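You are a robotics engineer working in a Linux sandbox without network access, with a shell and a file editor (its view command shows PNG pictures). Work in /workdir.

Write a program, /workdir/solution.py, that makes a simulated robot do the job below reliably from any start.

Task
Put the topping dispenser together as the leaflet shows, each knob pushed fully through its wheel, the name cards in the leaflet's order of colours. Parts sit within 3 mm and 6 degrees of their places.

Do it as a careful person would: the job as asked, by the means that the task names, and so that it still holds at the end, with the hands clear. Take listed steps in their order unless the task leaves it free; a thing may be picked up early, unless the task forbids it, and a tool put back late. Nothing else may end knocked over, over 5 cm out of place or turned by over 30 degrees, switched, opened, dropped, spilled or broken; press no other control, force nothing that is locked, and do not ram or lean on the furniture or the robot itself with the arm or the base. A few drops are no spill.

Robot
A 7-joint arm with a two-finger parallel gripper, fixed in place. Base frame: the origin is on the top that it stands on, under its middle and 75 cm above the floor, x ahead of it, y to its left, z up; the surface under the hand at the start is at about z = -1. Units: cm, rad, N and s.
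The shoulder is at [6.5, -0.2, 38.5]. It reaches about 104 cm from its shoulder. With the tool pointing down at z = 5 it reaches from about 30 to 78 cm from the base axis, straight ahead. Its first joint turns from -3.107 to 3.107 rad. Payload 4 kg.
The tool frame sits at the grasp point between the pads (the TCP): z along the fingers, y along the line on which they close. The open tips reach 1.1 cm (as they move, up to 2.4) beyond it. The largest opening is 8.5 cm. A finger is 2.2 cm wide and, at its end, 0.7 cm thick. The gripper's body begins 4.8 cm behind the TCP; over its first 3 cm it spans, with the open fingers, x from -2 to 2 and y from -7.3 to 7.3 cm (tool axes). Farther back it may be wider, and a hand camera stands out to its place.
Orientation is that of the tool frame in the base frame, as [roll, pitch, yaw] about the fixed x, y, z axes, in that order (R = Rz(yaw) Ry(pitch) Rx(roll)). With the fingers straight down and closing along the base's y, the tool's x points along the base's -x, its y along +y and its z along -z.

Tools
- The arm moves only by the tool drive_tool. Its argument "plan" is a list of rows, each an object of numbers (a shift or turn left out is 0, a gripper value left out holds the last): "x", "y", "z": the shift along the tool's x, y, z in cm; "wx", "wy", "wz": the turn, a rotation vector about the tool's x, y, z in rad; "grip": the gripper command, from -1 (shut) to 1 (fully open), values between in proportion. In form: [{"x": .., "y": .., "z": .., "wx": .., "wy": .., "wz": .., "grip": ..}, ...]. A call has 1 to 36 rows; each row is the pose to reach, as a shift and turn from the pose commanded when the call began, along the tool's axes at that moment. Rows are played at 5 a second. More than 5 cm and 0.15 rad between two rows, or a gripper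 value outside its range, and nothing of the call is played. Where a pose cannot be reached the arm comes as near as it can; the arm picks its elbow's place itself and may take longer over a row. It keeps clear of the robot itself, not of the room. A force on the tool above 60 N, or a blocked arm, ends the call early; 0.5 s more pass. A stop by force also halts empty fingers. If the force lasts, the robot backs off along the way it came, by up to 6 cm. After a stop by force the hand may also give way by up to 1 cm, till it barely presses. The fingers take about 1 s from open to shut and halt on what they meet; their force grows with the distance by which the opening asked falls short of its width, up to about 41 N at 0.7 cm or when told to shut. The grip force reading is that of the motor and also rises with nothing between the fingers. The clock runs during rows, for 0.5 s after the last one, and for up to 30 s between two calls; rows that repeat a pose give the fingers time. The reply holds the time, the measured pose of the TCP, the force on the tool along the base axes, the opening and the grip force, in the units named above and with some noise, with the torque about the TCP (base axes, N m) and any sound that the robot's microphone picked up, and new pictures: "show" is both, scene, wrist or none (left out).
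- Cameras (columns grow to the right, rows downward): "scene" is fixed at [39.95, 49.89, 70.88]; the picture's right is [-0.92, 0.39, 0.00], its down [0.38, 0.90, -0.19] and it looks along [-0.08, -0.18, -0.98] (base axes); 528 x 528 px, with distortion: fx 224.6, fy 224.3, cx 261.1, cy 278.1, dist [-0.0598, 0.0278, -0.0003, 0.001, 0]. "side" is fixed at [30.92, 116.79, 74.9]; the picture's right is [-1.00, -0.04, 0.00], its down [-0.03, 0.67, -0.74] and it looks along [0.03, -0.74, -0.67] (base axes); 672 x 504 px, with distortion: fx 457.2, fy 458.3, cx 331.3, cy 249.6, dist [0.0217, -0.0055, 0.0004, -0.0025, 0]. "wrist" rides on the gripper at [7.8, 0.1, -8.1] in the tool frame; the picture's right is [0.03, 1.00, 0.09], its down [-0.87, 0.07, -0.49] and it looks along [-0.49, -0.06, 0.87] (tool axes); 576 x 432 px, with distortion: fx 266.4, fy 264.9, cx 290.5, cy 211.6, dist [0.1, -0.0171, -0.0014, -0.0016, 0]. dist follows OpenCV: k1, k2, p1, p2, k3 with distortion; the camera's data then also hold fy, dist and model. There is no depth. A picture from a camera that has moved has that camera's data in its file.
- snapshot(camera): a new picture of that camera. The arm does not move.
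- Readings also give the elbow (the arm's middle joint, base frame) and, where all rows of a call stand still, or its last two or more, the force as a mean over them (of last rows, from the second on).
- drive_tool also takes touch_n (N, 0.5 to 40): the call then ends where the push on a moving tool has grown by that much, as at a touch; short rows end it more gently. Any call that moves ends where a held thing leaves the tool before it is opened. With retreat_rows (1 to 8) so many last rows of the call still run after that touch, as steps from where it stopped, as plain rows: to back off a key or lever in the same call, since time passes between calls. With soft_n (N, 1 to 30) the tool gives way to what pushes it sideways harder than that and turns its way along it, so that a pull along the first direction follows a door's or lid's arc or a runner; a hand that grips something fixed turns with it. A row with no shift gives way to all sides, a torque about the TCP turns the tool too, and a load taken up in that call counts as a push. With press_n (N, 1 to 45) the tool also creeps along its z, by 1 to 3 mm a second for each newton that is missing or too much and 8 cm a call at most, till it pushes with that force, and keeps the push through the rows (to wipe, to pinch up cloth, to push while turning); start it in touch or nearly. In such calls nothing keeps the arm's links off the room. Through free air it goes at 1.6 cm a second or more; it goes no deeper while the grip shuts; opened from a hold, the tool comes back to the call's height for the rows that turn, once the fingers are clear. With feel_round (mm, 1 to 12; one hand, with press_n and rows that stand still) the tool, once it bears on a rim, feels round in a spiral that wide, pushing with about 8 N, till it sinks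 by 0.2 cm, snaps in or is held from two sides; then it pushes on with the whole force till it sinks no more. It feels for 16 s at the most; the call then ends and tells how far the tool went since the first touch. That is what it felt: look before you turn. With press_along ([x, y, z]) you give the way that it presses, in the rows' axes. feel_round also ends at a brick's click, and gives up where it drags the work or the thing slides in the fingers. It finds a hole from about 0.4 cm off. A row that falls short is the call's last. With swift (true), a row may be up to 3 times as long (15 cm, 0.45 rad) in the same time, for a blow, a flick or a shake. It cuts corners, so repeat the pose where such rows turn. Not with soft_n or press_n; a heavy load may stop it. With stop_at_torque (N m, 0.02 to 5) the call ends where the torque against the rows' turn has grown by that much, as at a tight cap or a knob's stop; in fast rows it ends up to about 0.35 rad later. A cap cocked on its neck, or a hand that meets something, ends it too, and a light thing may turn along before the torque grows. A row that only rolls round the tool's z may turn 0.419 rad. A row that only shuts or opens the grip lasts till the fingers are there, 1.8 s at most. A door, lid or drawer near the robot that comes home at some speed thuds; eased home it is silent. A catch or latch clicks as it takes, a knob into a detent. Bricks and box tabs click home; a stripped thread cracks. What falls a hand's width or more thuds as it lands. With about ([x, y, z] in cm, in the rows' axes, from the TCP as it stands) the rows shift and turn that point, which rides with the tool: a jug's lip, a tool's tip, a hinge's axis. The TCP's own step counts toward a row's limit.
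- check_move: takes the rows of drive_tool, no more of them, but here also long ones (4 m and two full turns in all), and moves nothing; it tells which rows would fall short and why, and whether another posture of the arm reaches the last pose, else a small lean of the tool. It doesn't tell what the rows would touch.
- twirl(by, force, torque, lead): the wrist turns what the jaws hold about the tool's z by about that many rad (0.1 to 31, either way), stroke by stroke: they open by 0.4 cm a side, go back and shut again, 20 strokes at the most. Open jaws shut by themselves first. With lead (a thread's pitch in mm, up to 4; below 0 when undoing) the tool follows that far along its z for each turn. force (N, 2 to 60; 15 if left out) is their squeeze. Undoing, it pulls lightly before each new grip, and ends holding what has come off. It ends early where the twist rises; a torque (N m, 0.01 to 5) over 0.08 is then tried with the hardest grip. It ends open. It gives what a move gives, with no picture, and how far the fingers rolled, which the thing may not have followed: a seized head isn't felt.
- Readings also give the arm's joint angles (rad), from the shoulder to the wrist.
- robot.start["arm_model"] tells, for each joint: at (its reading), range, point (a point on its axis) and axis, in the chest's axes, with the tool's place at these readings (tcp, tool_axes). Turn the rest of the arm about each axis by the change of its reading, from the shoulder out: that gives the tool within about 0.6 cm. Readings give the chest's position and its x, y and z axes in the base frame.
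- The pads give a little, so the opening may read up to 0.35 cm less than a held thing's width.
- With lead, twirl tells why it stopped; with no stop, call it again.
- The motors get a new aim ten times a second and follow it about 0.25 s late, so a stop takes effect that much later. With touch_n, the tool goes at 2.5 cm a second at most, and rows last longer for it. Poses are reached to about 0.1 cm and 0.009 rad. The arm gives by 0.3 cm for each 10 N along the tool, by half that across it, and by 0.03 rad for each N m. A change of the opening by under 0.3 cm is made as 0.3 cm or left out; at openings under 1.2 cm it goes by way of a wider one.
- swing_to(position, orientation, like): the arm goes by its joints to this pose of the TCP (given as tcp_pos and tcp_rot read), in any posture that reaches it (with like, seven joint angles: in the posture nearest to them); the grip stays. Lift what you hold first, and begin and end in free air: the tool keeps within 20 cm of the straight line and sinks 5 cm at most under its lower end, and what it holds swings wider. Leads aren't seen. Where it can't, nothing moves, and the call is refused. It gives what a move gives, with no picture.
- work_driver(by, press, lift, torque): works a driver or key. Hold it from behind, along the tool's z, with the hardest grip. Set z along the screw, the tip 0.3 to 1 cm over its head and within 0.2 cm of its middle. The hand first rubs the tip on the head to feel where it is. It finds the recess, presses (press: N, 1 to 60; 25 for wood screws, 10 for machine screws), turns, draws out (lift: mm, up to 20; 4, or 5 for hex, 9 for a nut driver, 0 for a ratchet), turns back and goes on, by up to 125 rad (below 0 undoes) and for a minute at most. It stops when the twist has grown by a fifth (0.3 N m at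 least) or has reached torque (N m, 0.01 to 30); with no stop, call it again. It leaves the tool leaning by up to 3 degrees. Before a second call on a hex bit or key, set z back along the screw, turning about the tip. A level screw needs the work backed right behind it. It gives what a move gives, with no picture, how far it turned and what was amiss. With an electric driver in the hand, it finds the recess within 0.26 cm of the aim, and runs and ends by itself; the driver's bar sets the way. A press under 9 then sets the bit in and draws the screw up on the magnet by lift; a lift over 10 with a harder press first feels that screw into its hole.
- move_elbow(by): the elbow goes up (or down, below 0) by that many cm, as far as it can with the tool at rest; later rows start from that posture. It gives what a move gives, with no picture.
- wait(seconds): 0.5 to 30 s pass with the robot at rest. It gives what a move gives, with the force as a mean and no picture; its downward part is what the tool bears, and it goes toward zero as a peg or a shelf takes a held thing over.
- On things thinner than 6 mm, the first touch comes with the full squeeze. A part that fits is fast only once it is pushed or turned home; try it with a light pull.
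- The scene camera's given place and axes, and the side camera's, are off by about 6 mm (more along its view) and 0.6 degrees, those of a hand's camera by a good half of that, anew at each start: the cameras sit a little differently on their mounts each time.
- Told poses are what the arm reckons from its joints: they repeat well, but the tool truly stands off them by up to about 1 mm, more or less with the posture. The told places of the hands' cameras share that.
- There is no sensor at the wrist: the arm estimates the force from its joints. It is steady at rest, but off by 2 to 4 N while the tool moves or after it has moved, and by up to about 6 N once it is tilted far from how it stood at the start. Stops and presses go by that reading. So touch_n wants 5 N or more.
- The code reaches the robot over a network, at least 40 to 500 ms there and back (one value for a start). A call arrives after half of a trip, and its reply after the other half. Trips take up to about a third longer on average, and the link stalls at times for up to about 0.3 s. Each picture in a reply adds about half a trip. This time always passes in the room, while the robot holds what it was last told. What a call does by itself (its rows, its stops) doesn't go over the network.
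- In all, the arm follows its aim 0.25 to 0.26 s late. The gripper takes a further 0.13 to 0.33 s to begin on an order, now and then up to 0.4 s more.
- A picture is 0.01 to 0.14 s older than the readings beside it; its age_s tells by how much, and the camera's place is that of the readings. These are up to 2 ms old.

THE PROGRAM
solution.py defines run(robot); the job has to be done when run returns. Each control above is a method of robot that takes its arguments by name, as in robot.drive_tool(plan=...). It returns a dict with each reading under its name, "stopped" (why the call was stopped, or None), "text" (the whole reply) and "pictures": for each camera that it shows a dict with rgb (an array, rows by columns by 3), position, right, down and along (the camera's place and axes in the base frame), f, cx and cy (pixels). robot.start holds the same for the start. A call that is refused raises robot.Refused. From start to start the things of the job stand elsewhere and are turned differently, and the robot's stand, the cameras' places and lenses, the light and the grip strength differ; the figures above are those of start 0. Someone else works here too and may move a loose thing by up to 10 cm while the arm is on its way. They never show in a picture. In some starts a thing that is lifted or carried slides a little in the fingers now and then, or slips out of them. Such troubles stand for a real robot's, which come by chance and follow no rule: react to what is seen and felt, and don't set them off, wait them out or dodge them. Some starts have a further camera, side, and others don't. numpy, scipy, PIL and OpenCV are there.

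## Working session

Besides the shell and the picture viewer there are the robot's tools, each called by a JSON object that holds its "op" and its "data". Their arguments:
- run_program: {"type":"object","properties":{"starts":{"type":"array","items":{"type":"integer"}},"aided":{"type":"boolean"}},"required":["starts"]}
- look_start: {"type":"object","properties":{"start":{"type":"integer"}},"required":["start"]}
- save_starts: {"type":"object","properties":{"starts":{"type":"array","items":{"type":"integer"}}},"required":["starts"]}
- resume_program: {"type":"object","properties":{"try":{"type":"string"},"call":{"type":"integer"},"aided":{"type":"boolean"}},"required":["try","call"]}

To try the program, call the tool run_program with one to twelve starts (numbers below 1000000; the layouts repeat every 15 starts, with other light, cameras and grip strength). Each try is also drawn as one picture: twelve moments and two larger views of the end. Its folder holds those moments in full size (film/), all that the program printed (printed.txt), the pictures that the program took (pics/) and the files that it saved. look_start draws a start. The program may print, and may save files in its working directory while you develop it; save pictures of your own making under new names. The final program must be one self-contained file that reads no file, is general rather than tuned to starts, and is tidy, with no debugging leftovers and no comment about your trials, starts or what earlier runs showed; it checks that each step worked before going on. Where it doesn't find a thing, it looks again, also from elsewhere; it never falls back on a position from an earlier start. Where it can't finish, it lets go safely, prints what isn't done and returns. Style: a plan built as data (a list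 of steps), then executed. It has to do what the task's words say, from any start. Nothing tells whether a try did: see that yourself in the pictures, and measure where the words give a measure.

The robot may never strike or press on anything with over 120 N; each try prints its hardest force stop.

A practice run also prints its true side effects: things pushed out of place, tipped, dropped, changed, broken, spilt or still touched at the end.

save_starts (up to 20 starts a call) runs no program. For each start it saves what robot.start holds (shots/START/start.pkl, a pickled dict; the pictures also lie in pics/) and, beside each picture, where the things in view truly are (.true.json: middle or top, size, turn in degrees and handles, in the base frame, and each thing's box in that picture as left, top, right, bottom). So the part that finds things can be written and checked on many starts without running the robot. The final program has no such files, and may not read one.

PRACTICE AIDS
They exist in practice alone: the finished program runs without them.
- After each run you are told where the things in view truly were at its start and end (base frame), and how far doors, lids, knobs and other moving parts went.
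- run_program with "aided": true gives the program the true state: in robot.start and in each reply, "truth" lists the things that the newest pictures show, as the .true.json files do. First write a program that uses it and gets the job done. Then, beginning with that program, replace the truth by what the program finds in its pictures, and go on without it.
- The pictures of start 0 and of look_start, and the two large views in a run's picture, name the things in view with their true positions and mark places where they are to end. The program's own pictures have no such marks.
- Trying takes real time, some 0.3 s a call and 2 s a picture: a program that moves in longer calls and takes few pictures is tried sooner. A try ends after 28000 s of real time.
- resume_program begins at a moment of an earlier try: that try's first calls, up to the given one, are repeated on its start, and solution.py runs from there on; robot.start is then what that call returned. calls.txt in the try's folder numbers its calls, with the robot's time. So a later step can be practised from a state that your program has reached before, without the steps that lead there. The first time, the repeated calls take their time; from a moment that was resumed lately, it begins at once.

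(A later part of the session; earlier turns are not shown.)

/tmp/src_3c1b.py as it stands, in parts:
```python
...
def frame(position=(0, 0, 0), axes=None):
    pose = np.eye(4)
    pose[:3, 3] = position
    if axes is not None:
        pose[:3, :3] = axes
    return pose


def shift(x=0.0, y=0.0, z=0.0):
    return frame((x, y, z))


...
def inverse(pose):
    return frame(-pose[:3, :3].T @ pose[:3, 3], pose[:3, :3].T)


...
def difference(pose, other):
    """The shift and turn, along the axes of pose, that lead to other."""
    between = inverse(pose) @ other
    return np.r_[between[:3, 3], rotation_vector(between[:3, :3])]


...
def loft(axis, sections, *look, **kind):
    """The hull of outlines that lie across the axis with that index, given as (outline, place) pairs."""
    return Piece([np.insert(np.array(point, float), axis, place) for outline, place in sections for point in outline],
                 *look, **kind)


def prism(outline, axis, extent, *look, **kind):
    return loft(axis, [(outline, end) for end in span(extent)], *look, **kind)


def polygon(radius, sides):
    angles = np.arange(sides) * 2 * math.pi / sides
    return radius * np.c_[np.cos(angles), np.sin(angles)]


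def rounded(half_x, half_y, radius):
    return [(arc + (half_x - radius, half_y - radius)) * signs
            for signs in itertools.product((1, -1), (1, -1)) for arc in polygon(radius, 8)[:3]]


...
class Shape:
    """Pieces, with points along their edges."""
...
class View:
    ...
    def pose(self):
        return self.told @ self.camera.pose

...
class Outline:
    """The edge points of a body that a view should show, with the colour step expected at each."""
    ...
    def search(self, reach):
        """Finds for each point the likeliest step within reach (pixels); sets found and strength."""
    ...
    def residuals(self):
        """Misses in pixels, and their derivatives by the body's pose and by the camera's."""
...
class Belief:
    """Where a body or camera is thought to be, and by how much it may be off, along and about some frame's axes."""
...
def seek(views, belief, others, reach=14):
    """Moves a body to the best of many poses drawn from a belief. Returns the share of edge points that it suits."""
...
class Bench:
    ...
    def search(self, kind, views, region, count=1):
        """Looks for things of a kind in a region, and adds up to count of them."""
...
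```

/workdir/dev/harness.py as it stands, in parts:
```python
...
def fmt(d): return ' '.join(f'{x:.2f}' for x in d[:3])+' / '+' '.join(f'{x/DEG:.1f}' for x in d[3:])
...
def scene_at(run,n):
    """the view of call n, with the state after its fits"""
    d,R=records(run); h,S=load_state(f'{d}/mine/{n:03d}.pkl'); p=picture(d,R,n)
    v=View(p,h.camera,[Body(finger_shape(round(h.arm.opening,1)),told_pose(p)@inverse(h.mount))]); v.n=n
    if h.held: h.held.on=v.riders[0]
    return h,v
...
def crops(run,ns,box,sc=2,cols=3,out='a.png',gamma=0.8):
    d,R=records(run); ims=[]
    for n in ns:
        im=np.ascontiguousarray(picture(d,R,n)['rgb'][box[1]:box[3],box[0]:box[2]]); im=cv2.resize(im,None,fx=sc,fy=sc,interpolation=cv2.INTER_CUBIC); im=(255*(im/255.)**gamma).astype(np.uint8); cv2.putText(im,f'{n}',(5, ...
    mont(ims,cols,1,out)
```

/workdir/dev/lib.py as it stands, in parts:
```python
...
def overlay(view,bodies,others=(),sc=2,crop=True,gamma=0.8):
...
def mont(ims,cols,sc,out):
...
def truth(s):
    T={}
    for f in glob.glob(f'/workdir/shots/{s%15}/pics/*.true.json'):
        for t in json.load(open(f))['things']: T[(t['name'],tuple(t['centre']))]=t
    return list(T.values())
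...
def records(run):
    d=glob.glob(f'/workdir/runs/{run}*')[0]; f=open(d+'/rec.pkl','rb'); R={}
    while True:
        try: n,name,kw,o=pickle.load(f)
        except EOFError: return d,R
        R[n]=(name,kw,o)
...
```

View /workdir/v/a.png

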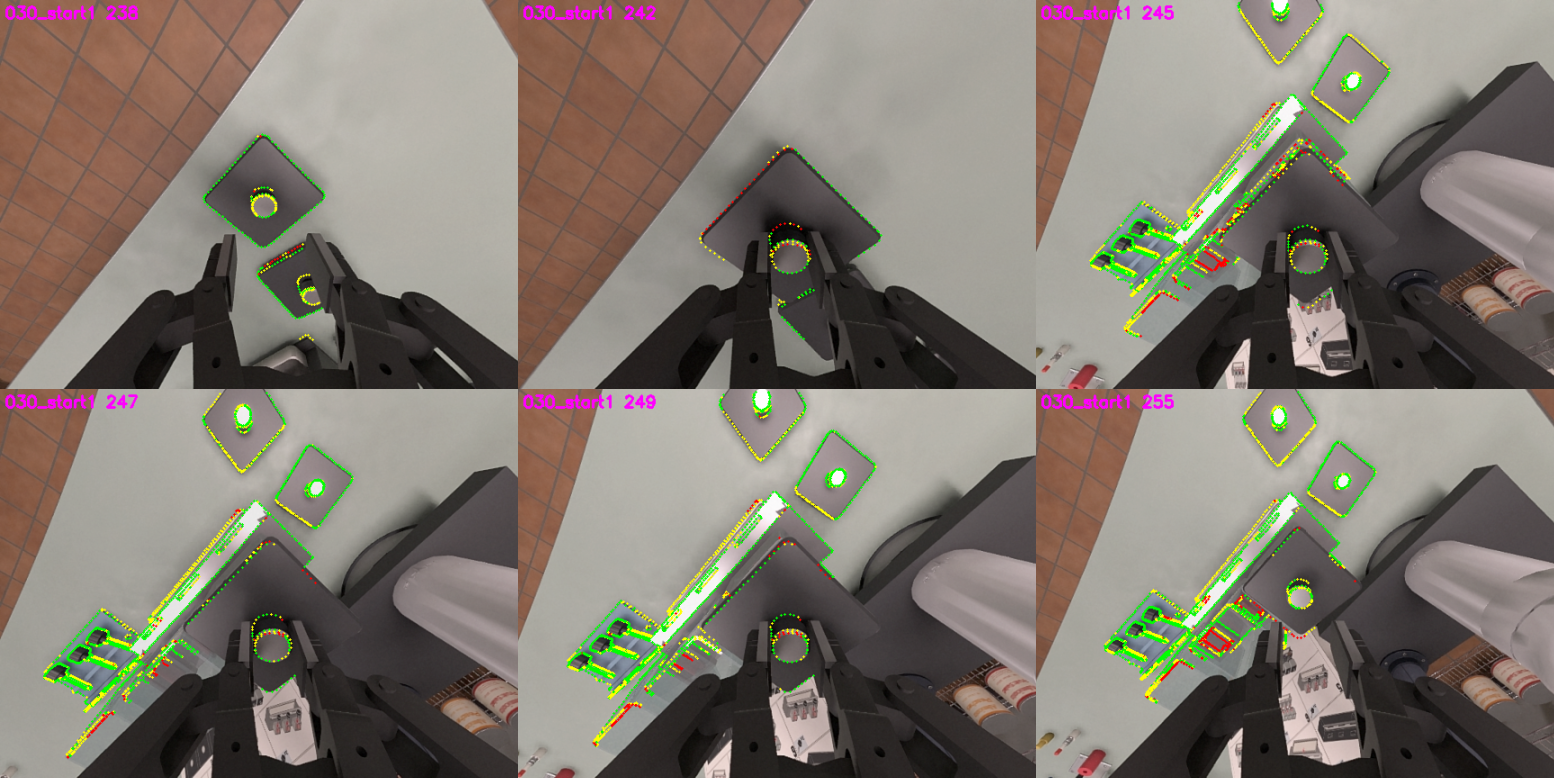

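```bash
cd /workdir/dev && python -c "
from harness import *
crops('030_start1',[242,263,281,249],(170,130,440,350),sc=2.8,cols=2,gamma=0.6)
"
```

```text
(no output)
```

View /workdir/v/a.png

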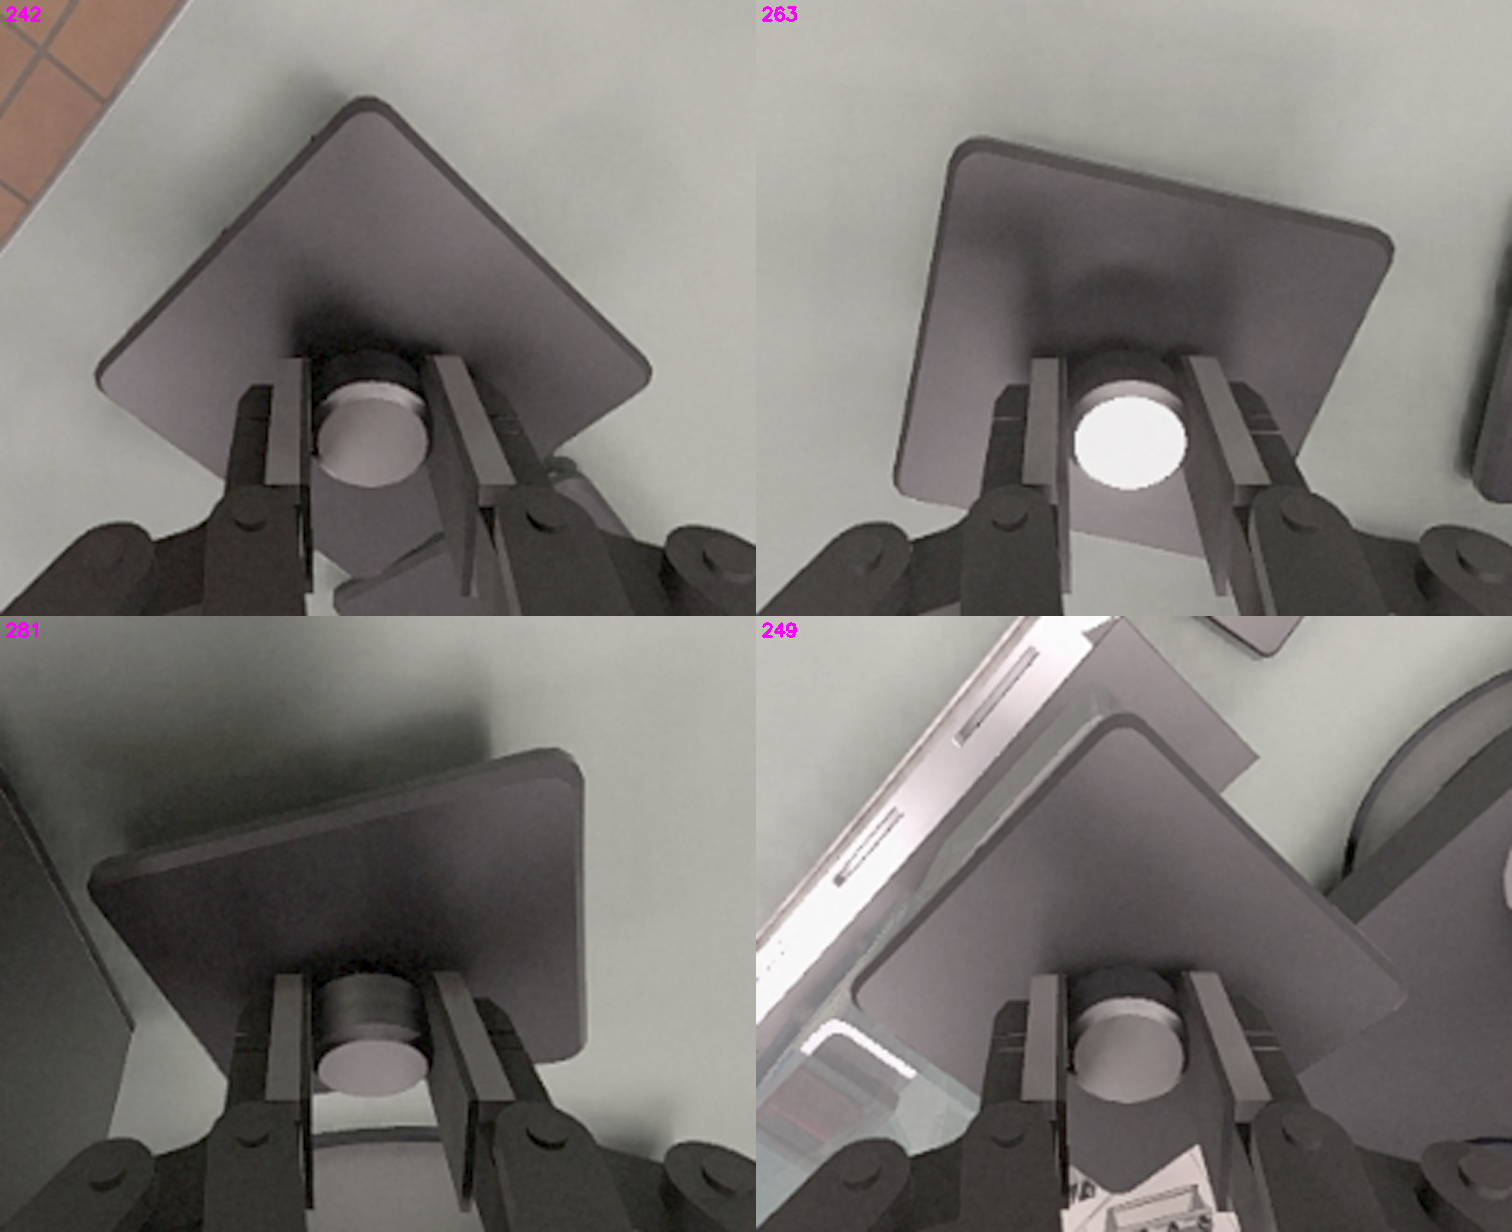

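```bash
cd /workdir/dev && cat > t30.py <<'E'
from harness import *
import re
def held_views(run,kind):
    d,R=records(run); out=[]; first=False
    for l in open(d+'/log.txt'):
        m=re.match(r'\[(\d+) \d+s\]\s+(take|held) (\S+ ?\S*)',l)
        if m and m[2]=='take': first=kind in l
        elif m and first: out.append(int(m[1])); first=False
    return out
if __name__=='__main__':
  for kind in sys.argv[1:]:
    for run in ('030_start0','030_start1'):
        for n in held_views(run,kind):
            h,v=scene_at(run,n); p=h.held; b=p.pose
            a0=fit([(v,p)],[Belief(p,1e-4,1e-3)],h.bench.parts)
            bel=Belief(p,(0.3,0.3,0.3),(2,2,2),shift(z=1)); a=fit([(v,p)],[bel],h.bench.parts,(6,5,4,3,2.5,2))
            f=v.riders[0]; fb=f.pose; af=fit([(v,f)],[Belief(f,0.2,0.01)],[],(6,5,4,3,2.5,2))
            print(kind,run,n,round(a0,2),round(a,2),fmt(difference(inverse(p.pose),inverse(b))),'| fingers',round(af,2),fmt(difference(fb,f.pose))[:17])
E
python t30.py lid chute wheel hopper card
```

```text
lid 030_start0 273 0.58 0.56 -0.00 0.03 0.00 / 0.2 0.0 -0.0 | fingers 0.06 0.02 0.00 0.01 / 
lid 030_start0 291 0.5 0.61 -0.03 0.10 0.07 / 1.8 -0.2 0.1 | fingers 0.05 -0.03 -0.00 -0.02
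lid 030_start0 310 0.38 0.57 -0.24 0.18 0.32 / 0.4 -2.2 0.3 | fingers 0.22 0.12 -0.04 0.08 /
lid 030_start1 242 0.44 0.52 -0.07 0.07 0.11 / 0.0 0.1 0.3 | fingers 0.26 -0.02 -0.03 -0.01
lid 030_start1 263 0.65 0.67 -0.01 0.06 -0.02 / 1.0 0.2 0.3 | fingers 0.34 -0.05 -0.05 -0.04
lid 030_start1 281 0.47 0.44 -0.04 -0.07 0.03 / -1.0 0.4 0.3 | fingers 0.3 -0.01 -0.05 -0.00
chute 030_start0 94 0.78 0.8 -0.02 0.01 0.02 / 0.1 -0.0 0.1 | fingers 0.17 0.04 0.05 0.00 / 
chute 030_start0 111 0.74 0.75 -0.00 0.01 0.00 / 0.4 -0.0 0.2 | fingers 0.15 -0.07 0.07 -0.01 
chute 030_start0 128 0.72 0.72 -0.00 0.01 0.00 / -0.3 -0.0 -0.1 | fingers 0.13 -0.01 0.06 0.01 /
chute 030_start1 83 0.78 0.78 -0.02 0.00 0.02 / -0.2 -0.0 -0.1 | fingers 0.16 0.04 -0.06 0.02 /
chute 030_start1 100 0.8 0.8 -0.01 0.01 0.01 / 0.0 -0.0 0.0 | fingers 0.37 -0.22 -0.04 -0.15
chute 030_start1 117 0.74 0.74 -0.03 0.01 0.04 / -0.1 -0.1 -0.0 | fingers 0.12 0.05 -0.04 0.03 /
wheel 030_start0 145 0.65 0.67 -0.00 0.04 0.01 / 0.5 -0.0 -0.2 | fingers 0.4 0.11 0.06 0.08 / 
wheel 030_start0 164 0.56 0.66 0.08 0.08 -0.14 / 0.9 -0.4 -0.1 | fingers 0.21 0.09 -0.03 0.05 /
wheel 030_start0 186 0.54 0.74 0.21 0.07 -0.33 / -0.1 -1.6 -0.1 | fingers 0.52 -0.00 0.06 0.29 /
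wheel 030_start0 200 0.61 0.58 0.02 0.03 -0.04 / 0.2 0.0 -0.2 | fingers 0.32 0.09 0.07 0.06 / 
wheel 030_start1 134 0.65 0.66 -0.02 -0.03 0.04 / -0.6 -0.2 -0.5 | fingers 0.42 -0.05 -0.02 -0.00
wheel 030_start1 155 0.72 0.71 -0.01 -0.03 0.04 / -0.7 -0.1 -0.0 | fingers 0.6 0.02 -0.03 0.01 /
wheel 030_start1 172 0.66 0.76 -0.03 -0.06 0.08 / -1.0 -0.2 -0.6 | fingers 0.56 0.06 -0.04 0.06 /
hopper 030_start0 218 0.61 0.71 0.05 -0.00 -0.12 / 0.7 0.0 0.2 | fingers 0.48 0.12 -0.02 0.09 /
hopper 030_start0 233 0.63 0.65 -0.00 0.08 0.02 / 0.4 0.0 0.2 | fingers 0.45 0.12 0.00 0.09 / 
hopper 030_start0 254 0.57 0.59 0.06 0.03 -0.10 / -0.3 -0.0 -0.3 | fingers 0.43 0.12 0.02 0.09 / 
hopper 030_start1 191 0.69 0.75 0.03 -0.02 -0.10 / 0.5 -0.1 0.1 | fingers 0.5 0.06 0.05 0.03 / 
hopper 030_start1 206 0.63 0.65 0.03 -0.02 -0.09 / 0.4 -0.1 0.0 | fingers 0.54 0.05 0.05 0.03 / 
hopper 030_start1 224 0.73 0.74 0.01 0.00 -0.01 / -0.0 0.0 -0.0 | fingers 0.59 0.06 0.05 0.03 / 
card 030_start0 348 0.83 0.84 -0.02 0.04 0.03 / 0.3 0.1 0.1 | fingers 0.63 -0.07 0.07 0.40 /
card 030_start0 376 0.82 0.84 -0.05 0.04 0.06 / 0.2 0.3 0.2 | fingers 0.48 0.04 0.02 0.27 / 
card 030_start0 397 0.82 0.85 -0.07 0.04 0.07 / 0.3 0.5 0.2 | fingers 0.48 0.03 0.03 0.27 / 
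card 030_start0 416 0.82 0.83 0.01 0.03 -0.01 / 0.1 -0.1 0.0 | fingers 0.6 -0.07 0.07 0.39 /
card 030_start0 437 0.63 0.78 0.12 0.07 -0.12 / 0.2 -0.8 0.0 | fingers 0.56 -0.07 0.07 0.37 /
card 030_start1 300 0.78 0.78 -0.03 0.00 0.03 / -0.2 0.1 -0.2 | fingers 0.62 0.02 -0.03 0.10 /
card 030_start1 319 0.77 0.77 -0.02 0.00 0.03 / -0.3 0.1 -0.1 | fingers 0.62 0.02 -0.03 0.10 /
card 030_start1 346 0.8 0.84 0.01 0.03 -0.01 / 0.2 -0.1 0.0 | fingers 0.51 0.03 -0.04 0.08 /
```

```bash
cd /workdir/dev && cat > t31.py <<'E'
from t30 import *
ims=[]
for run,n in (('030_start0',310),('030_start1',281),('030_start1',242),('030_start0',291)):
    h,v=scene_at(run,n); ims.append(overlay(v,[h.held],h.bench.parts,sc=3,gamma=0.6))
mont(ims,2,1,'a.png')
E
python t31.py
```

```text
(no output)
```

View /workdir/v/a.png

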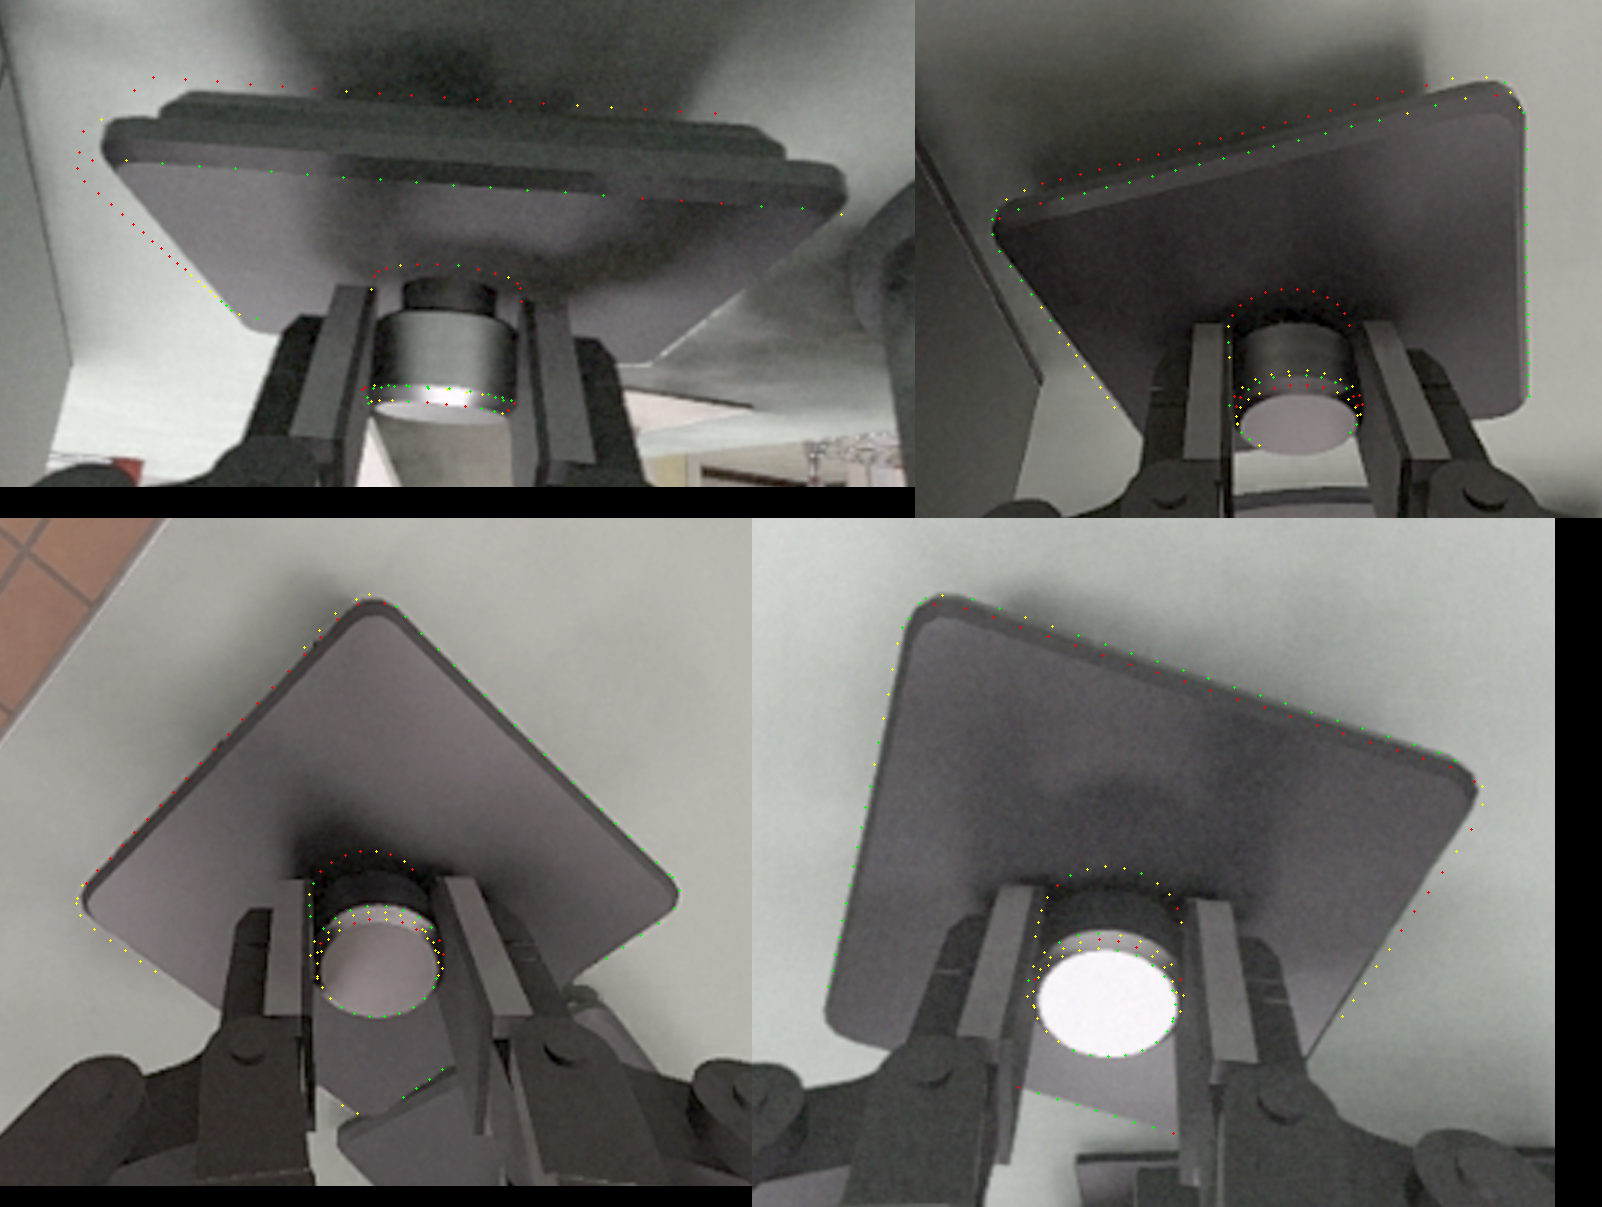

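```bash
cd /workdir/dev && cat > pfit.py <<'E'
from t30 import *
import lib
def sightings(kind,runs):
    S=[]
    for run in runs:
        d,R=records(run); cur=None
        for l in open(d+'/log.txt'):
            m=re.match(r'\[(\d+) \d+s\]\s+(take|held|settle) ',l)
            if not m: continue
            if m[2]=='take': cur=[] if kind in l else None
            elif cur is not None:
                n=int(m[1]); h,v=scene_at(run,n)
                if m[2]=='settle':
                    p=min([p for p in h.bench.parts if kind in p.kind.name and p.on is None],key=lambda p:np.linalg.norm(p.middle-h.arm.pose[:3,3]-7*h.arm.pose[:3,2]))
                    S.append((run,n,v,p,Belief(p,(0.5,0.5,0.06),(0.2,0.2,5),frame(p.middle)),h.bench.parts))
                else:
                    p=h.held; S.append((run,n,v,p,Belief(p,(0.3,0.08,0.08),(0.6,3,1),shift(z=1)),h.bench.parts)); cur=None
    return S
def score(S,shape,reaches=(4,3,2)):
    out=[]
    for run,n,v,p,bel,others in S:
        p.shape=shape; keep=p.pose; fit([(v,p)],[bel],others,reaches)
        o=Outline(v,p,others); o.search(3); r=o.residuals()[0]
        out.append((np.minimum(2*o.strength,1)*np.exp(-0.5*(r/0.9)**2)).sum()/(len(r)+10))
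        if len(reaches)==3: p.pose=keep
    return np.array(out)
def descend(S,make,P,steps=(0.08,0.04,0.02)):
    for st in steps:
        score(S,make(**P),(12,9,6,4,3,2)); best=score(S,make(**P)).mean()
        for k in P:
            for d in (st,-st):
                moved_=False
                while True:
                    Q=dict(P); Q[k]=round(P[k]+d,3); s=score(S,make(**Q)).mean()
                    if s>best+1e-3: best,P,moved_=s,Q,True
                    else: break
                if moved_: break
        print(st,round(best,3),P,flush=True)
    return P
E
cat > t32.py <<'E'
from pfit import *
S=sightings('lid',['030_start0','030_start1'])
def make(w,r,z0,z1,l1,zl,l0,rn,zn,rk,zk,rc,zc):
    sq=lambda a:[(a,a),(a,-a),(-a,-a),(-a,a)]
    return Shape([prism(rounded(w,w,r),2,(z0,z1),DARK,SHINY),loft(2,[(sq(l0),0),(sq(l1),zl),(sq(l1),z0)],DARK),prism(polygon(rn,12),2,(z1,zn),DARK),
      prism(polygon(rk,16),2,(zn,zk),DARK),prism(polygon(rc,16),2,(zk,zc),STEEL)],0.3)
P=dict(w=4.3,r=0.6,z0=0.8,z1=1.3,l1=3.9,zl=0.35,l0=3.7,rn=0.8,zn=1.9,rk=1.2,zk=3.1,rc=1.1,zc=3.4)
print(score(S,LID.shape).round(2))
P=descend(S,make,P); print(score(S,make(**P),(6,4,3,2)).round(2))
mont([overlay(v,[p],o,sc=3,gamma=0.6) for run,n,v,p,b,o in S if n in (310,281,242,291)],2,1,'a.png')
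E
time python t32.py
```

```text
[0.65 0.53 0.67 0.5  0.55 0.37 0.71 0.49 0.68 0.57 0.68 0.42]
0.08 0.743 {'w': 4.38, 'r': 0.52, 'z0': 1.28, 'z1': 1.3, 'l1': 3.9, 'zl': 0.35, 'l0': 3.7, 'rn': 0.72, 'zn': 1.9, 'rk': 0.88, 'zk': 3.1, 'rc': 1.1, 'zc': 3.32}
0.04 0.77 {'w': 4.38, 'r': 0.56, 'z0': 1.32, 'z1': 1.3, 'l1': 3.9, 'zl': 0.35, 'l0': 3.7, 'rn': 0.72, 'zn': 1.9, 'rk': 0.88, 'zk': 3.06, 'rc': 1.14, 'zc': 3.32}Traceback (most recent call last):
  File "/workdir/dev/t32.py", line 9, in <module>
    P=descend(S,make,P); print(score(S,make(**P),(6,4,3,2)).round(2))
  File "/workdir/dev/pfit.py", line 34, in descend
    Q=dict(P); Q[k]=round(P[k]+d,3); s=score(S,make(**Q)).mean()
                                               ~~~~^^^^^
  File "/workdir/dev/t32.py", line 5, in make
    return Shape([prism(rounded(w,w,r),2,(z0,z1),DARK,SHINY),loft(2,[(sq(l0),0),(sq(l1),zl),(sq(l1),z0)],DARK),prism(polygon(rn,12),2,(z1,zn),DARK),
                  ~~~~~^^^^^^^^^^^^^^^^^^^^^^^^^^^^^^^^^^^^^
  File "/tmp/src_3c1b.py", line 144, in prism
    return loft(axis, [(outline, end) for end in span(extent)], *look, **kind)
  File "/tmp/src_3c1b.py", line 139, in loft
    return Piece([np.insert(np.array(point, float), axis, place) for outline, place in sections for point in outline],
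                 *look, **kind)
  File "/tmp/src_3c1b.py", line 117, in __init__
    planes = ConvexHull(self.corners).equations
             ~~~~~~~~~~^^^^^^^^^^^^^^
  File "scipy/spatial/_qhull.pyx", line 2492, in scipy.spatial._qhull.ConvexHull.__init__
  File "scipy/spatial/_qhull.pyx", line 356, in scipy.spatial._qhull._Qhull.__init__
scipy.spatial._qhull.QhullError: QH6154 Qhull precision error: Initial simplex is flat (facet 1 is coplanar with the interior point)

While executing:  | qhull i Qt
Options selected for Qhull 2020.2.r 2020/08/31:
  run-id 183719869  incidence  Qtriangulate  _pre-merge  _zero-centrum
  _max-width 8.7  Error-roundoff 6e-15  _one-merge 4.2e-14
  _near-inside 2.1e-13  Visible-distance 1.2e-14  U-max-coplanar 1.2e-14
  Width-outside 2.4e-14  _wide-facet 7.3e-14  _maxoutside 4.8e-14

The input to qhull appears to be less than 3 dimensional, or a
computation has overflowed.

Qhull could not construct a clearly convex simplex from points:
- p2(v4):   3.8   4.4   1.3
- p5(v3):   3.8  -4.4   1.3
- p0(v2):   4.4   3.8   1.3
- p6(v1):  -4.4   3.8   1.3

The center point is coplanar with a facet, or a vertex is coplanar
with a neighboring facet.  The maximum round off error for
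computing distances is 6e-15.  The center point, facets and distances
to the center point are as follows:

center point      1.9      1.9      1.3

facet p5 p0 p6 distance=    0
facet p2 p0 p6 distance=    0
facet p2 p5 p6 distance=    0
facet p2 p5 p0 distance=    0

These points either have a maximum or minimum x-coordinate, or
they maximize the determinant for k coordinates.  Trial points
are first selected from points that maximize a coordinate.

The min and max coordinates for each dimension are:
  0:     -4.36      4.36  difference= 8.72
  1:     -4.36      4.36  difference= 8.72
  2:       1.3       1.3  difference=    0

If the input should be full dimensional, you have several options that
may determine an initial simplex:
  - use 'QJ'  to joggle the input and make it full dimensional
  - use 'QbB' to scale the points to the unit cube
  - use 'QR0' to randomly rotate the input for different maximum points
  - use 'Qs'  to search all points for the initial simplex
  - use 'En'  to specify a maximum roundoff error less than 6e-15.
  - trace execution with 'T3' to see the determinant for each point.

If the input is lower dimensional:
  - use 'QJ' to joggle the input and make it full dimensional
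  - use 'Qbk:0Bk:0' to delete coordinate k from the input.  You should
    pick the coordinate with the least range.  The hull will have the
    correct topology.
  - determine the flat containing the points, rotate the points
    into a coordinate plane, and delete the other coordinates.
  - add one or more points to make the input full dimensional.


real	0m13.908s
user	0m13.759s
sys	0m0.124s
```

View /workdir/v/a.png

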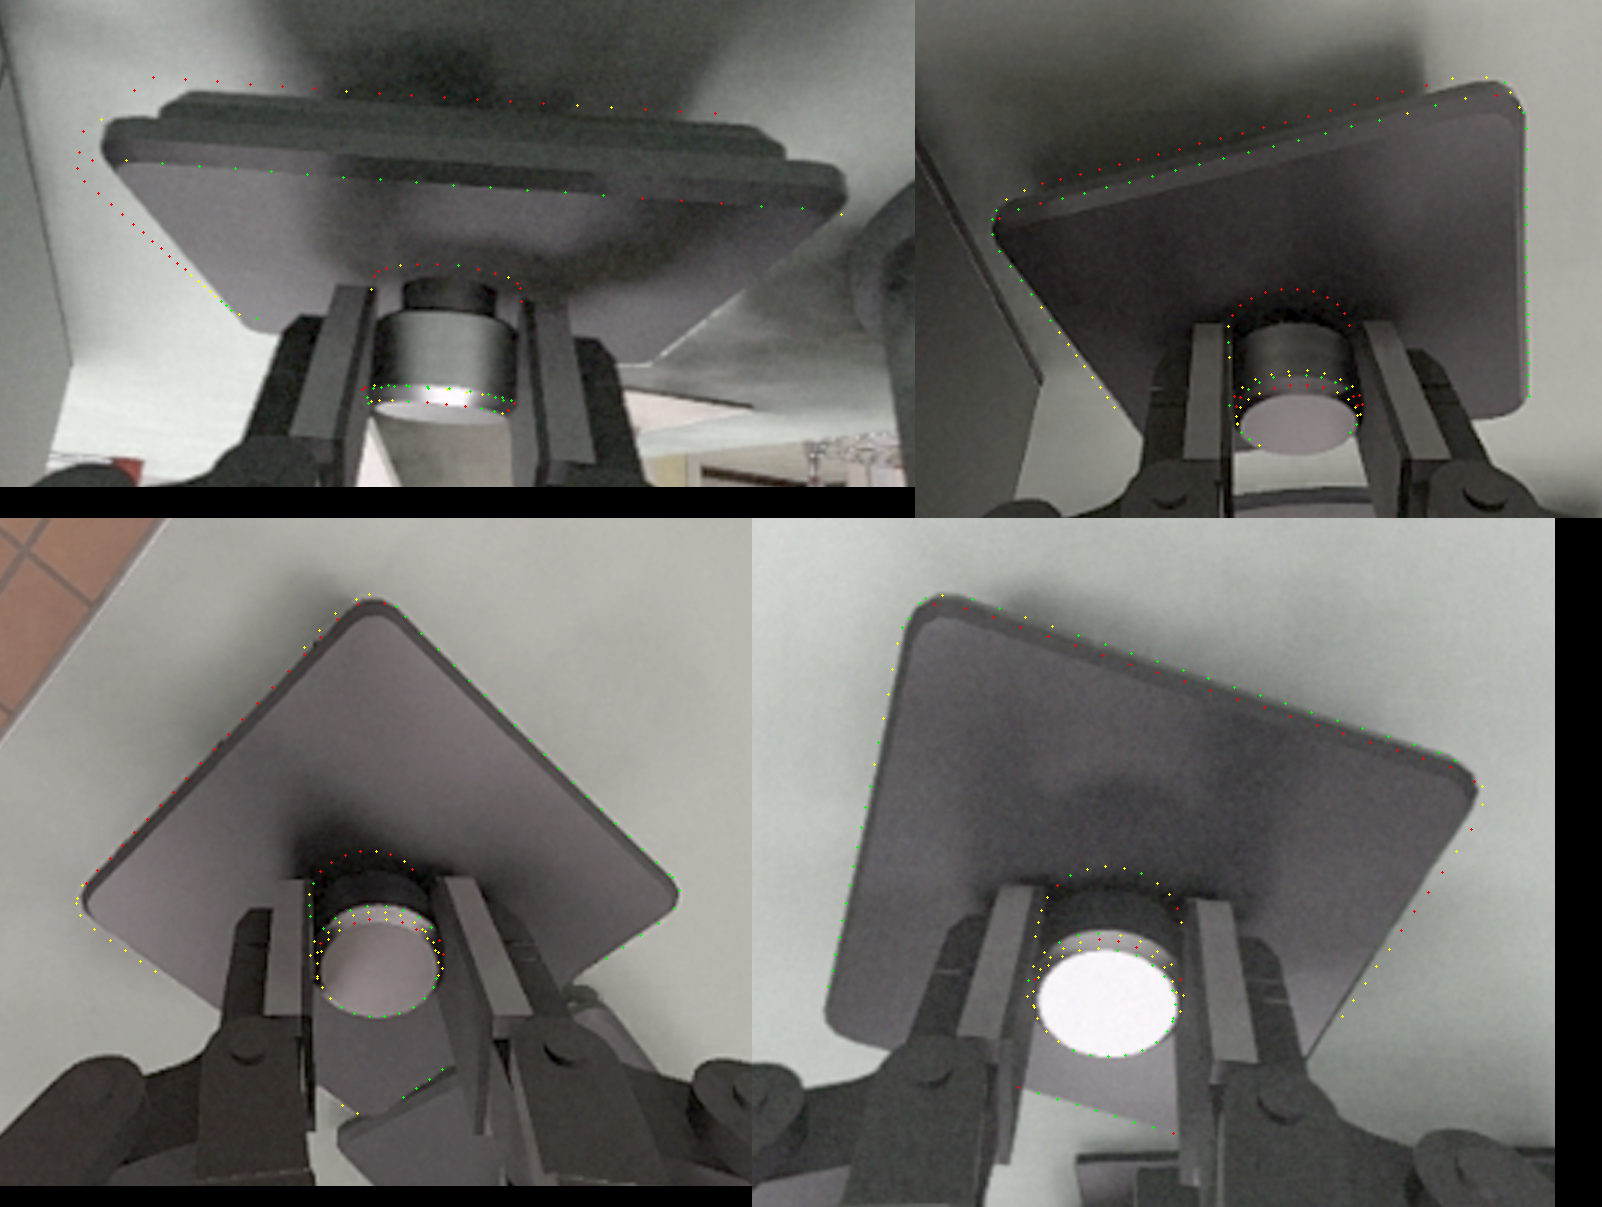

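```bash
cd /workdir/dev && python - <<'E'
from lib import *
seen=set()
for s in (0,1):
  for t in truth(s):
    if t['name'] not in seen: seen.add(t['name']); print({k:v for k,v in t.items() if k not in('box','centre')})
E
sed -i 's|/(len(r)+10))|/100-0.003*len(r))|' pfit.py; time python t32.py
```

```text
{'name': 'topping dispenser stand', 'size': [34.0, 11.8, 8.6], 'yaw': 101.0, 'tilt': 0, 'foot_top_z': [-1.0, 7.6]}
{'name': 'crumb catcher', 'size': [29.7, 11.2, 1.6], 'yaw': 104.0, 'tilt': 0, 'foot_top_z': [-1.0, 0.6]}
{'name': 'granola name card', 'size': [5.6, 0.4, 3.4], 'yaw': 107.0, 'tilt': 0, 'foot_top_z': [-0.6, 2.8]}
{'name': 'wheel chute', 'size': [5.6, 5.6, 6.6], 'yaw': 77.0, 'tilt': 0, 'foot_top_z': [-1.0, 5.6]}
{'name': 'portion wheel', 'size': [4.6, 4.8, 4.1], 'yaw': 90.0, 'tilt': 0, 'foot_top_z': [-1.0, 3.1]}
{'name': 'dispenser knob', 'size': [3.3, 8.7, 3.3], 'yaw': 58.0, 'tilt': 0, 'foot_top_z': [-0.4, 2.9]}
{'name': 'topping hopper', 'size': [8.6, 8.6, 11.5], 'yaw': 91.0, 'tilt': 0, 'foot_top_z': [-1.0, 10.5]}
{'name': 'hopper lid', 'size': [8.8, 8.8, 3.3], 'yaw': 123.0, 'tilt': 0, 'foot_top_z': [-1.0, 2.3]}
{'name': 'raisins name card', 'size': [5.6, 0.4, 3.4], 'yaw': -73.0, 'tilt': 0, 'foot_top_z': [-0.6, 2.8]}
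{'name': 'almonds name card', 'size': [5.6, 0.4, 3.4], 'yaw': 107.0, 'tilt': 0, 'foot_top_z': [-0.6, 2.8]}
[0.71 0.38 0.75 0.35 0.43 0.11 0.77 0.31 0.72 0.46 0.76 0.22]
0.08 0.848 {'w': 4.38, 'r': 0.52, 'z0': 0.88, 'z1': 1.3, 'l1': 3.98, 'zl': 0.35, 'l0': 3.78, 'rn': 0.8, 'zn': 2.06, 'rk': 1.12, 'zk': 3.1, 'rc': 1.02, 'zc': 3.48}
0.04 0.866 {'w': 4.38, 'r': 0.52, 'z0': 0.92, 'z1': 1.3, 'l1': 3.98, 'zl': 0.35, 'l0': 3.78, 'rn': 0.72, 'zn': 1.94, 'rk': 1.12, 'zk': 3.02, 'rc': 1.02, 'zc': 3.48}
0.02 0.9 {'w': 4.38, 'r': 0.56, 'z0': 0.92, 'z1': 1.3, 'l1': 3.98, 'zl': 0.35, 'l0': 3.78, 'rn': 0.72, 'zn': 1.94, 'rk': 1.1, 'zk': 3.02, 'rc': 1.02, 'zc': 3.48}
[1.26 0.81 1.29 0.79 0.52 0.38 1.07 0.81 1.22 0.93 1.11 0.59]
real	0m18.776s
user	0m17.785s
sys	0m0.995s
```

View /workdir/v/a.png

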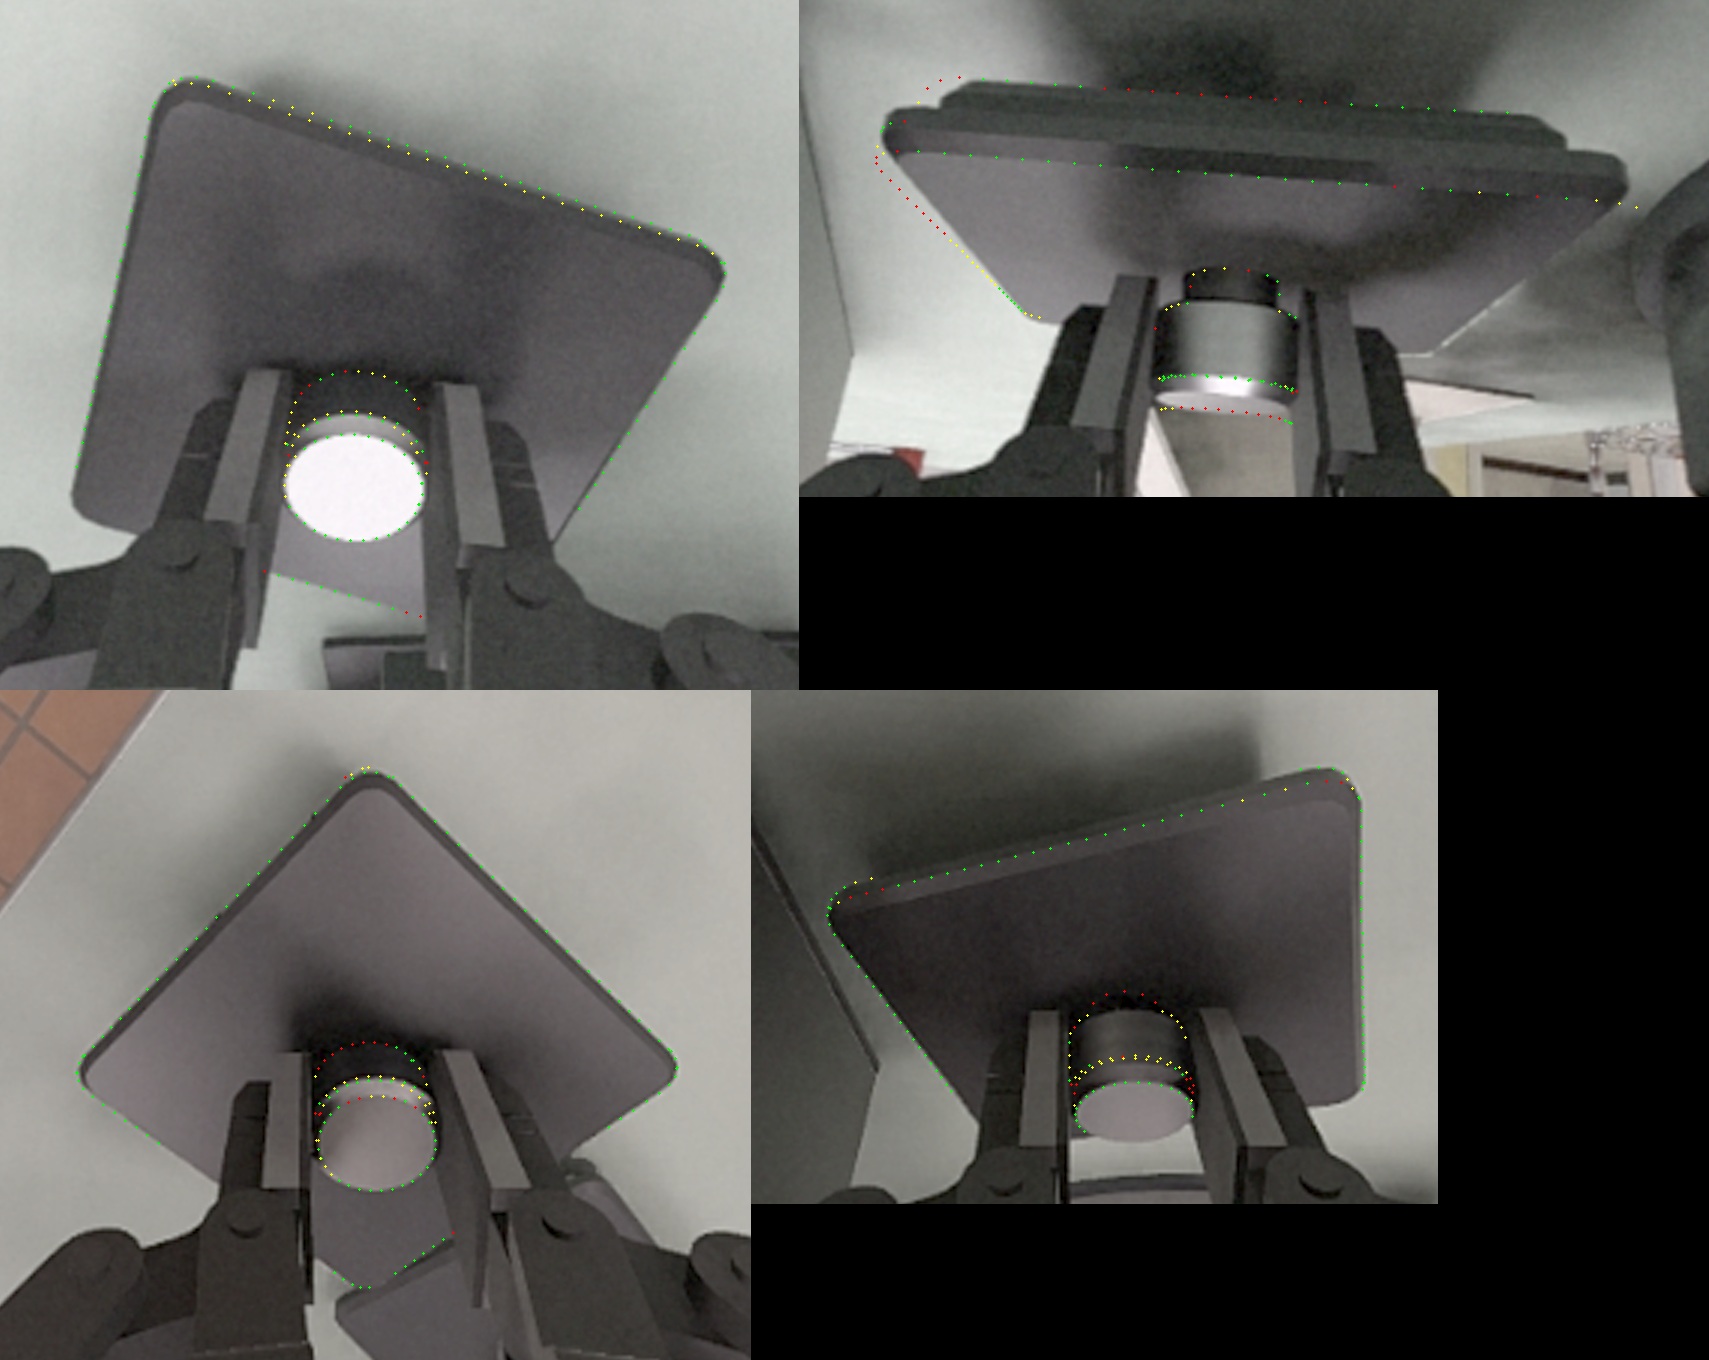

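```bash
cd /workdir/dev && sed -i 's/(0.3,0.08,0.08)/(0.3,0.08,0.2)/; s/(0.5,0.5,0.06)/(0.5,0.5,0.15)/' pfit.py && cat > t32.py <<'E'
from pfit import *
S=sightings('lid',['030_start0','030_start1'])
def make(r,z1,l1,zl,l0,rn,zn,rk,zk,rc,zc,w=4.4,z0=0.8):
    sq=lambda a:[(a,a),(a,-a),(-a,-a),(-a,a)]
    return Shape([prism(rounded(w,w,r),2,(z0,z1),(0.4,0.4,0.42),SHINY),loft(2,[(sq(l0),0),(sq(l1),zl),(sq(l1),z0)],DARK),prism(polygon(rn,12),2,(z1,zn),BLACK),
      prism(polygon(rk,16),2,(zn,zk),DARK),prism(polygon(rc,16),2,(zk,zc),STEEL,SHINY)],0.3)
P=dict(r=0.6,z1=1.15,l1=3.9,zl=0.35,l0=3.7,rn=0.72,zn=1.9,rk=1.2,zk=3.0,rc=1.05,zc=3.3)
for run,n,v,p,b,o in S: p.shape=make(**P); seek([v],b,o,20)
P=descend(S,make,P,(0.05,0.05,0.03,0.02)); print(score(S,make(**P),(6,4,3,2)).round(2))
for run,n,v,p,b,o in S: print(run,n,fmt(difference(b.pose,p.pose)))
mont([overlay(v,[p],o,sc=3,gamma=0.6) for run,n,v,p,b,o in S if n in (310,281,242,291)],2,0.9,'a.png')
E
python t32.py
```

```text
Traceback (most recent call last):
  File "/workdir/dev/t32.py", line 9, in <module>
    P=descend(S,make,P,(0.05,0.05,0.03,0.02)); print(score(S,make(**P),(6,4,3,2)).round(2))
  File "/workdir/dev/pfit.py", line 34, in descend
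    Q=dict(P); Q[k]=round(P[k]+d,3); s=score(S,make(**Q)).mean()
                                               ~~~~^^^^^
  File "/workdir/dev/t32.py", line 5, in make
    return Shape([prism(rounded(w,w,r),2,(z0,z1),(0.4,0.4,0.42),SHINY),loft(2,[(sq(l0),0),(sq(l1),zl),(sq(l1),z0)],DARK),prism(polygon(rn,12),2,(z1,zn),BLACK),
                  ~~~~~^^^^^^^^^^^^^^^^^^^^^^^^^^^^^^^^^^^^^^^^^^^^^^^
  File "/tmp/src_3c1b.py", line 144, in prism
    return loft(axis, [(outline, end) for end in span(extent)], *look, **kind)
  File "/tmp/src_3c1b.py", line 139, in loft
    return Piece([np.insert(np.array(point, float), axis, place) for outline, place in sections for point in outline],
  File "/tmp/src_3c1b.py", line 117, in __init__
    planes = ConvexHull(self.corners).equations
             ~~~~~~~~~~^^^^^^^^^^^^^^
  File "scipy/spatial/_qhull.pyx", line 2492, in scipy.spatial._qhull.ConvexHull.__init__
  File "scipy/spatial/_qhull.pyx", line 356, in scipy.spatial._qhull._Qhull.__init__
scipy.spatial._qhull.QhullError: QH6154 Qhull precision error: Initial simplex is flat (facet 1 is coplanar with the interior point)

While executing:  | qhull i Qt
Options selected for Qhull 2020.2.r 2020/08/31:
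  run-id 184358535  incidence  Qtriangulate  _pre-merge  _zero-centrum
  _max-width 8.8  Error-roundoff 6.1e-15  _one-merge 4.3e-14
  _near-inside 2.1e-13  Visible-distance 1.2e-14  U-max-coplanar 1.2e-14
  Width-outside 2.4e-14  _wide-facet 7.3e-14  _maxoutside 4.9e-14

The input to qhull appears to be less than 3 dimensional, or a
computation has overflowed.

Qhull could not construct a clearly convex simplex from points:
- p2(v4):   3.9   4.4   0.8
- p5(v3):   3.9  -4.4   0.8
- p0(v2):   4.4   3.9   0.8
- p6(v1):  -4.4   3.9   0.8

The center point is coplanar with a facet, or a vertex is coplanar
with a neighboring facet.  The maximum round off error for
computing distances is 6.1e-15.  The center point, facets and distances
to the center point are as follows:

center point    1.925    1.925      0.8

facet p5 p0 p6 distance=    0
facet p2 p0 p6 distance=    0
facet p2 p5 p6 distance=    0
facet p2 p5 p0 distance=    0

These points either have a maximum or minimum x-coordinate, or
they maximize the determinant for k coordinates.  Trial points
are first selected from points that maximize a coordinate.

The min and max coordinates for each dimension are:
  0:      -4.4       4.4  difference=  8.8
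  1:      -4.4       4.4  difference=  8.8
  2:       0.8       0.8  difference=    0

If the input should be full dimensional, you have several options that
may determine an initial simplex:
  - use 'QJ'  to joggle the input and make it full dimensional
  - use 'QbB' to scale the points to the unit cube
  - use 'QR0' to randomly rotate the input for different maximum points
  - use 'Qs'  to search all points for the initial simplex
  - use 'En'  to specify a maximum roundoff error less than 6.1e-15.
  - trace execution with 'T3' to see the determinant for each point.

If the input is lower dimensional:
  - use 'QJ' to joggle the input and make it full dimensional
  - use 'Qbk:0Bk:0' to delete coordinate k from the input.  You should
    pick the coordinate with the least range.  The hull will have the
    correct topology.
  - determine the flat containing the points, rotate the points
    into a coordinate plane, and delete the other coordinates.
  - add one or more points to make the input full dimensional.
```

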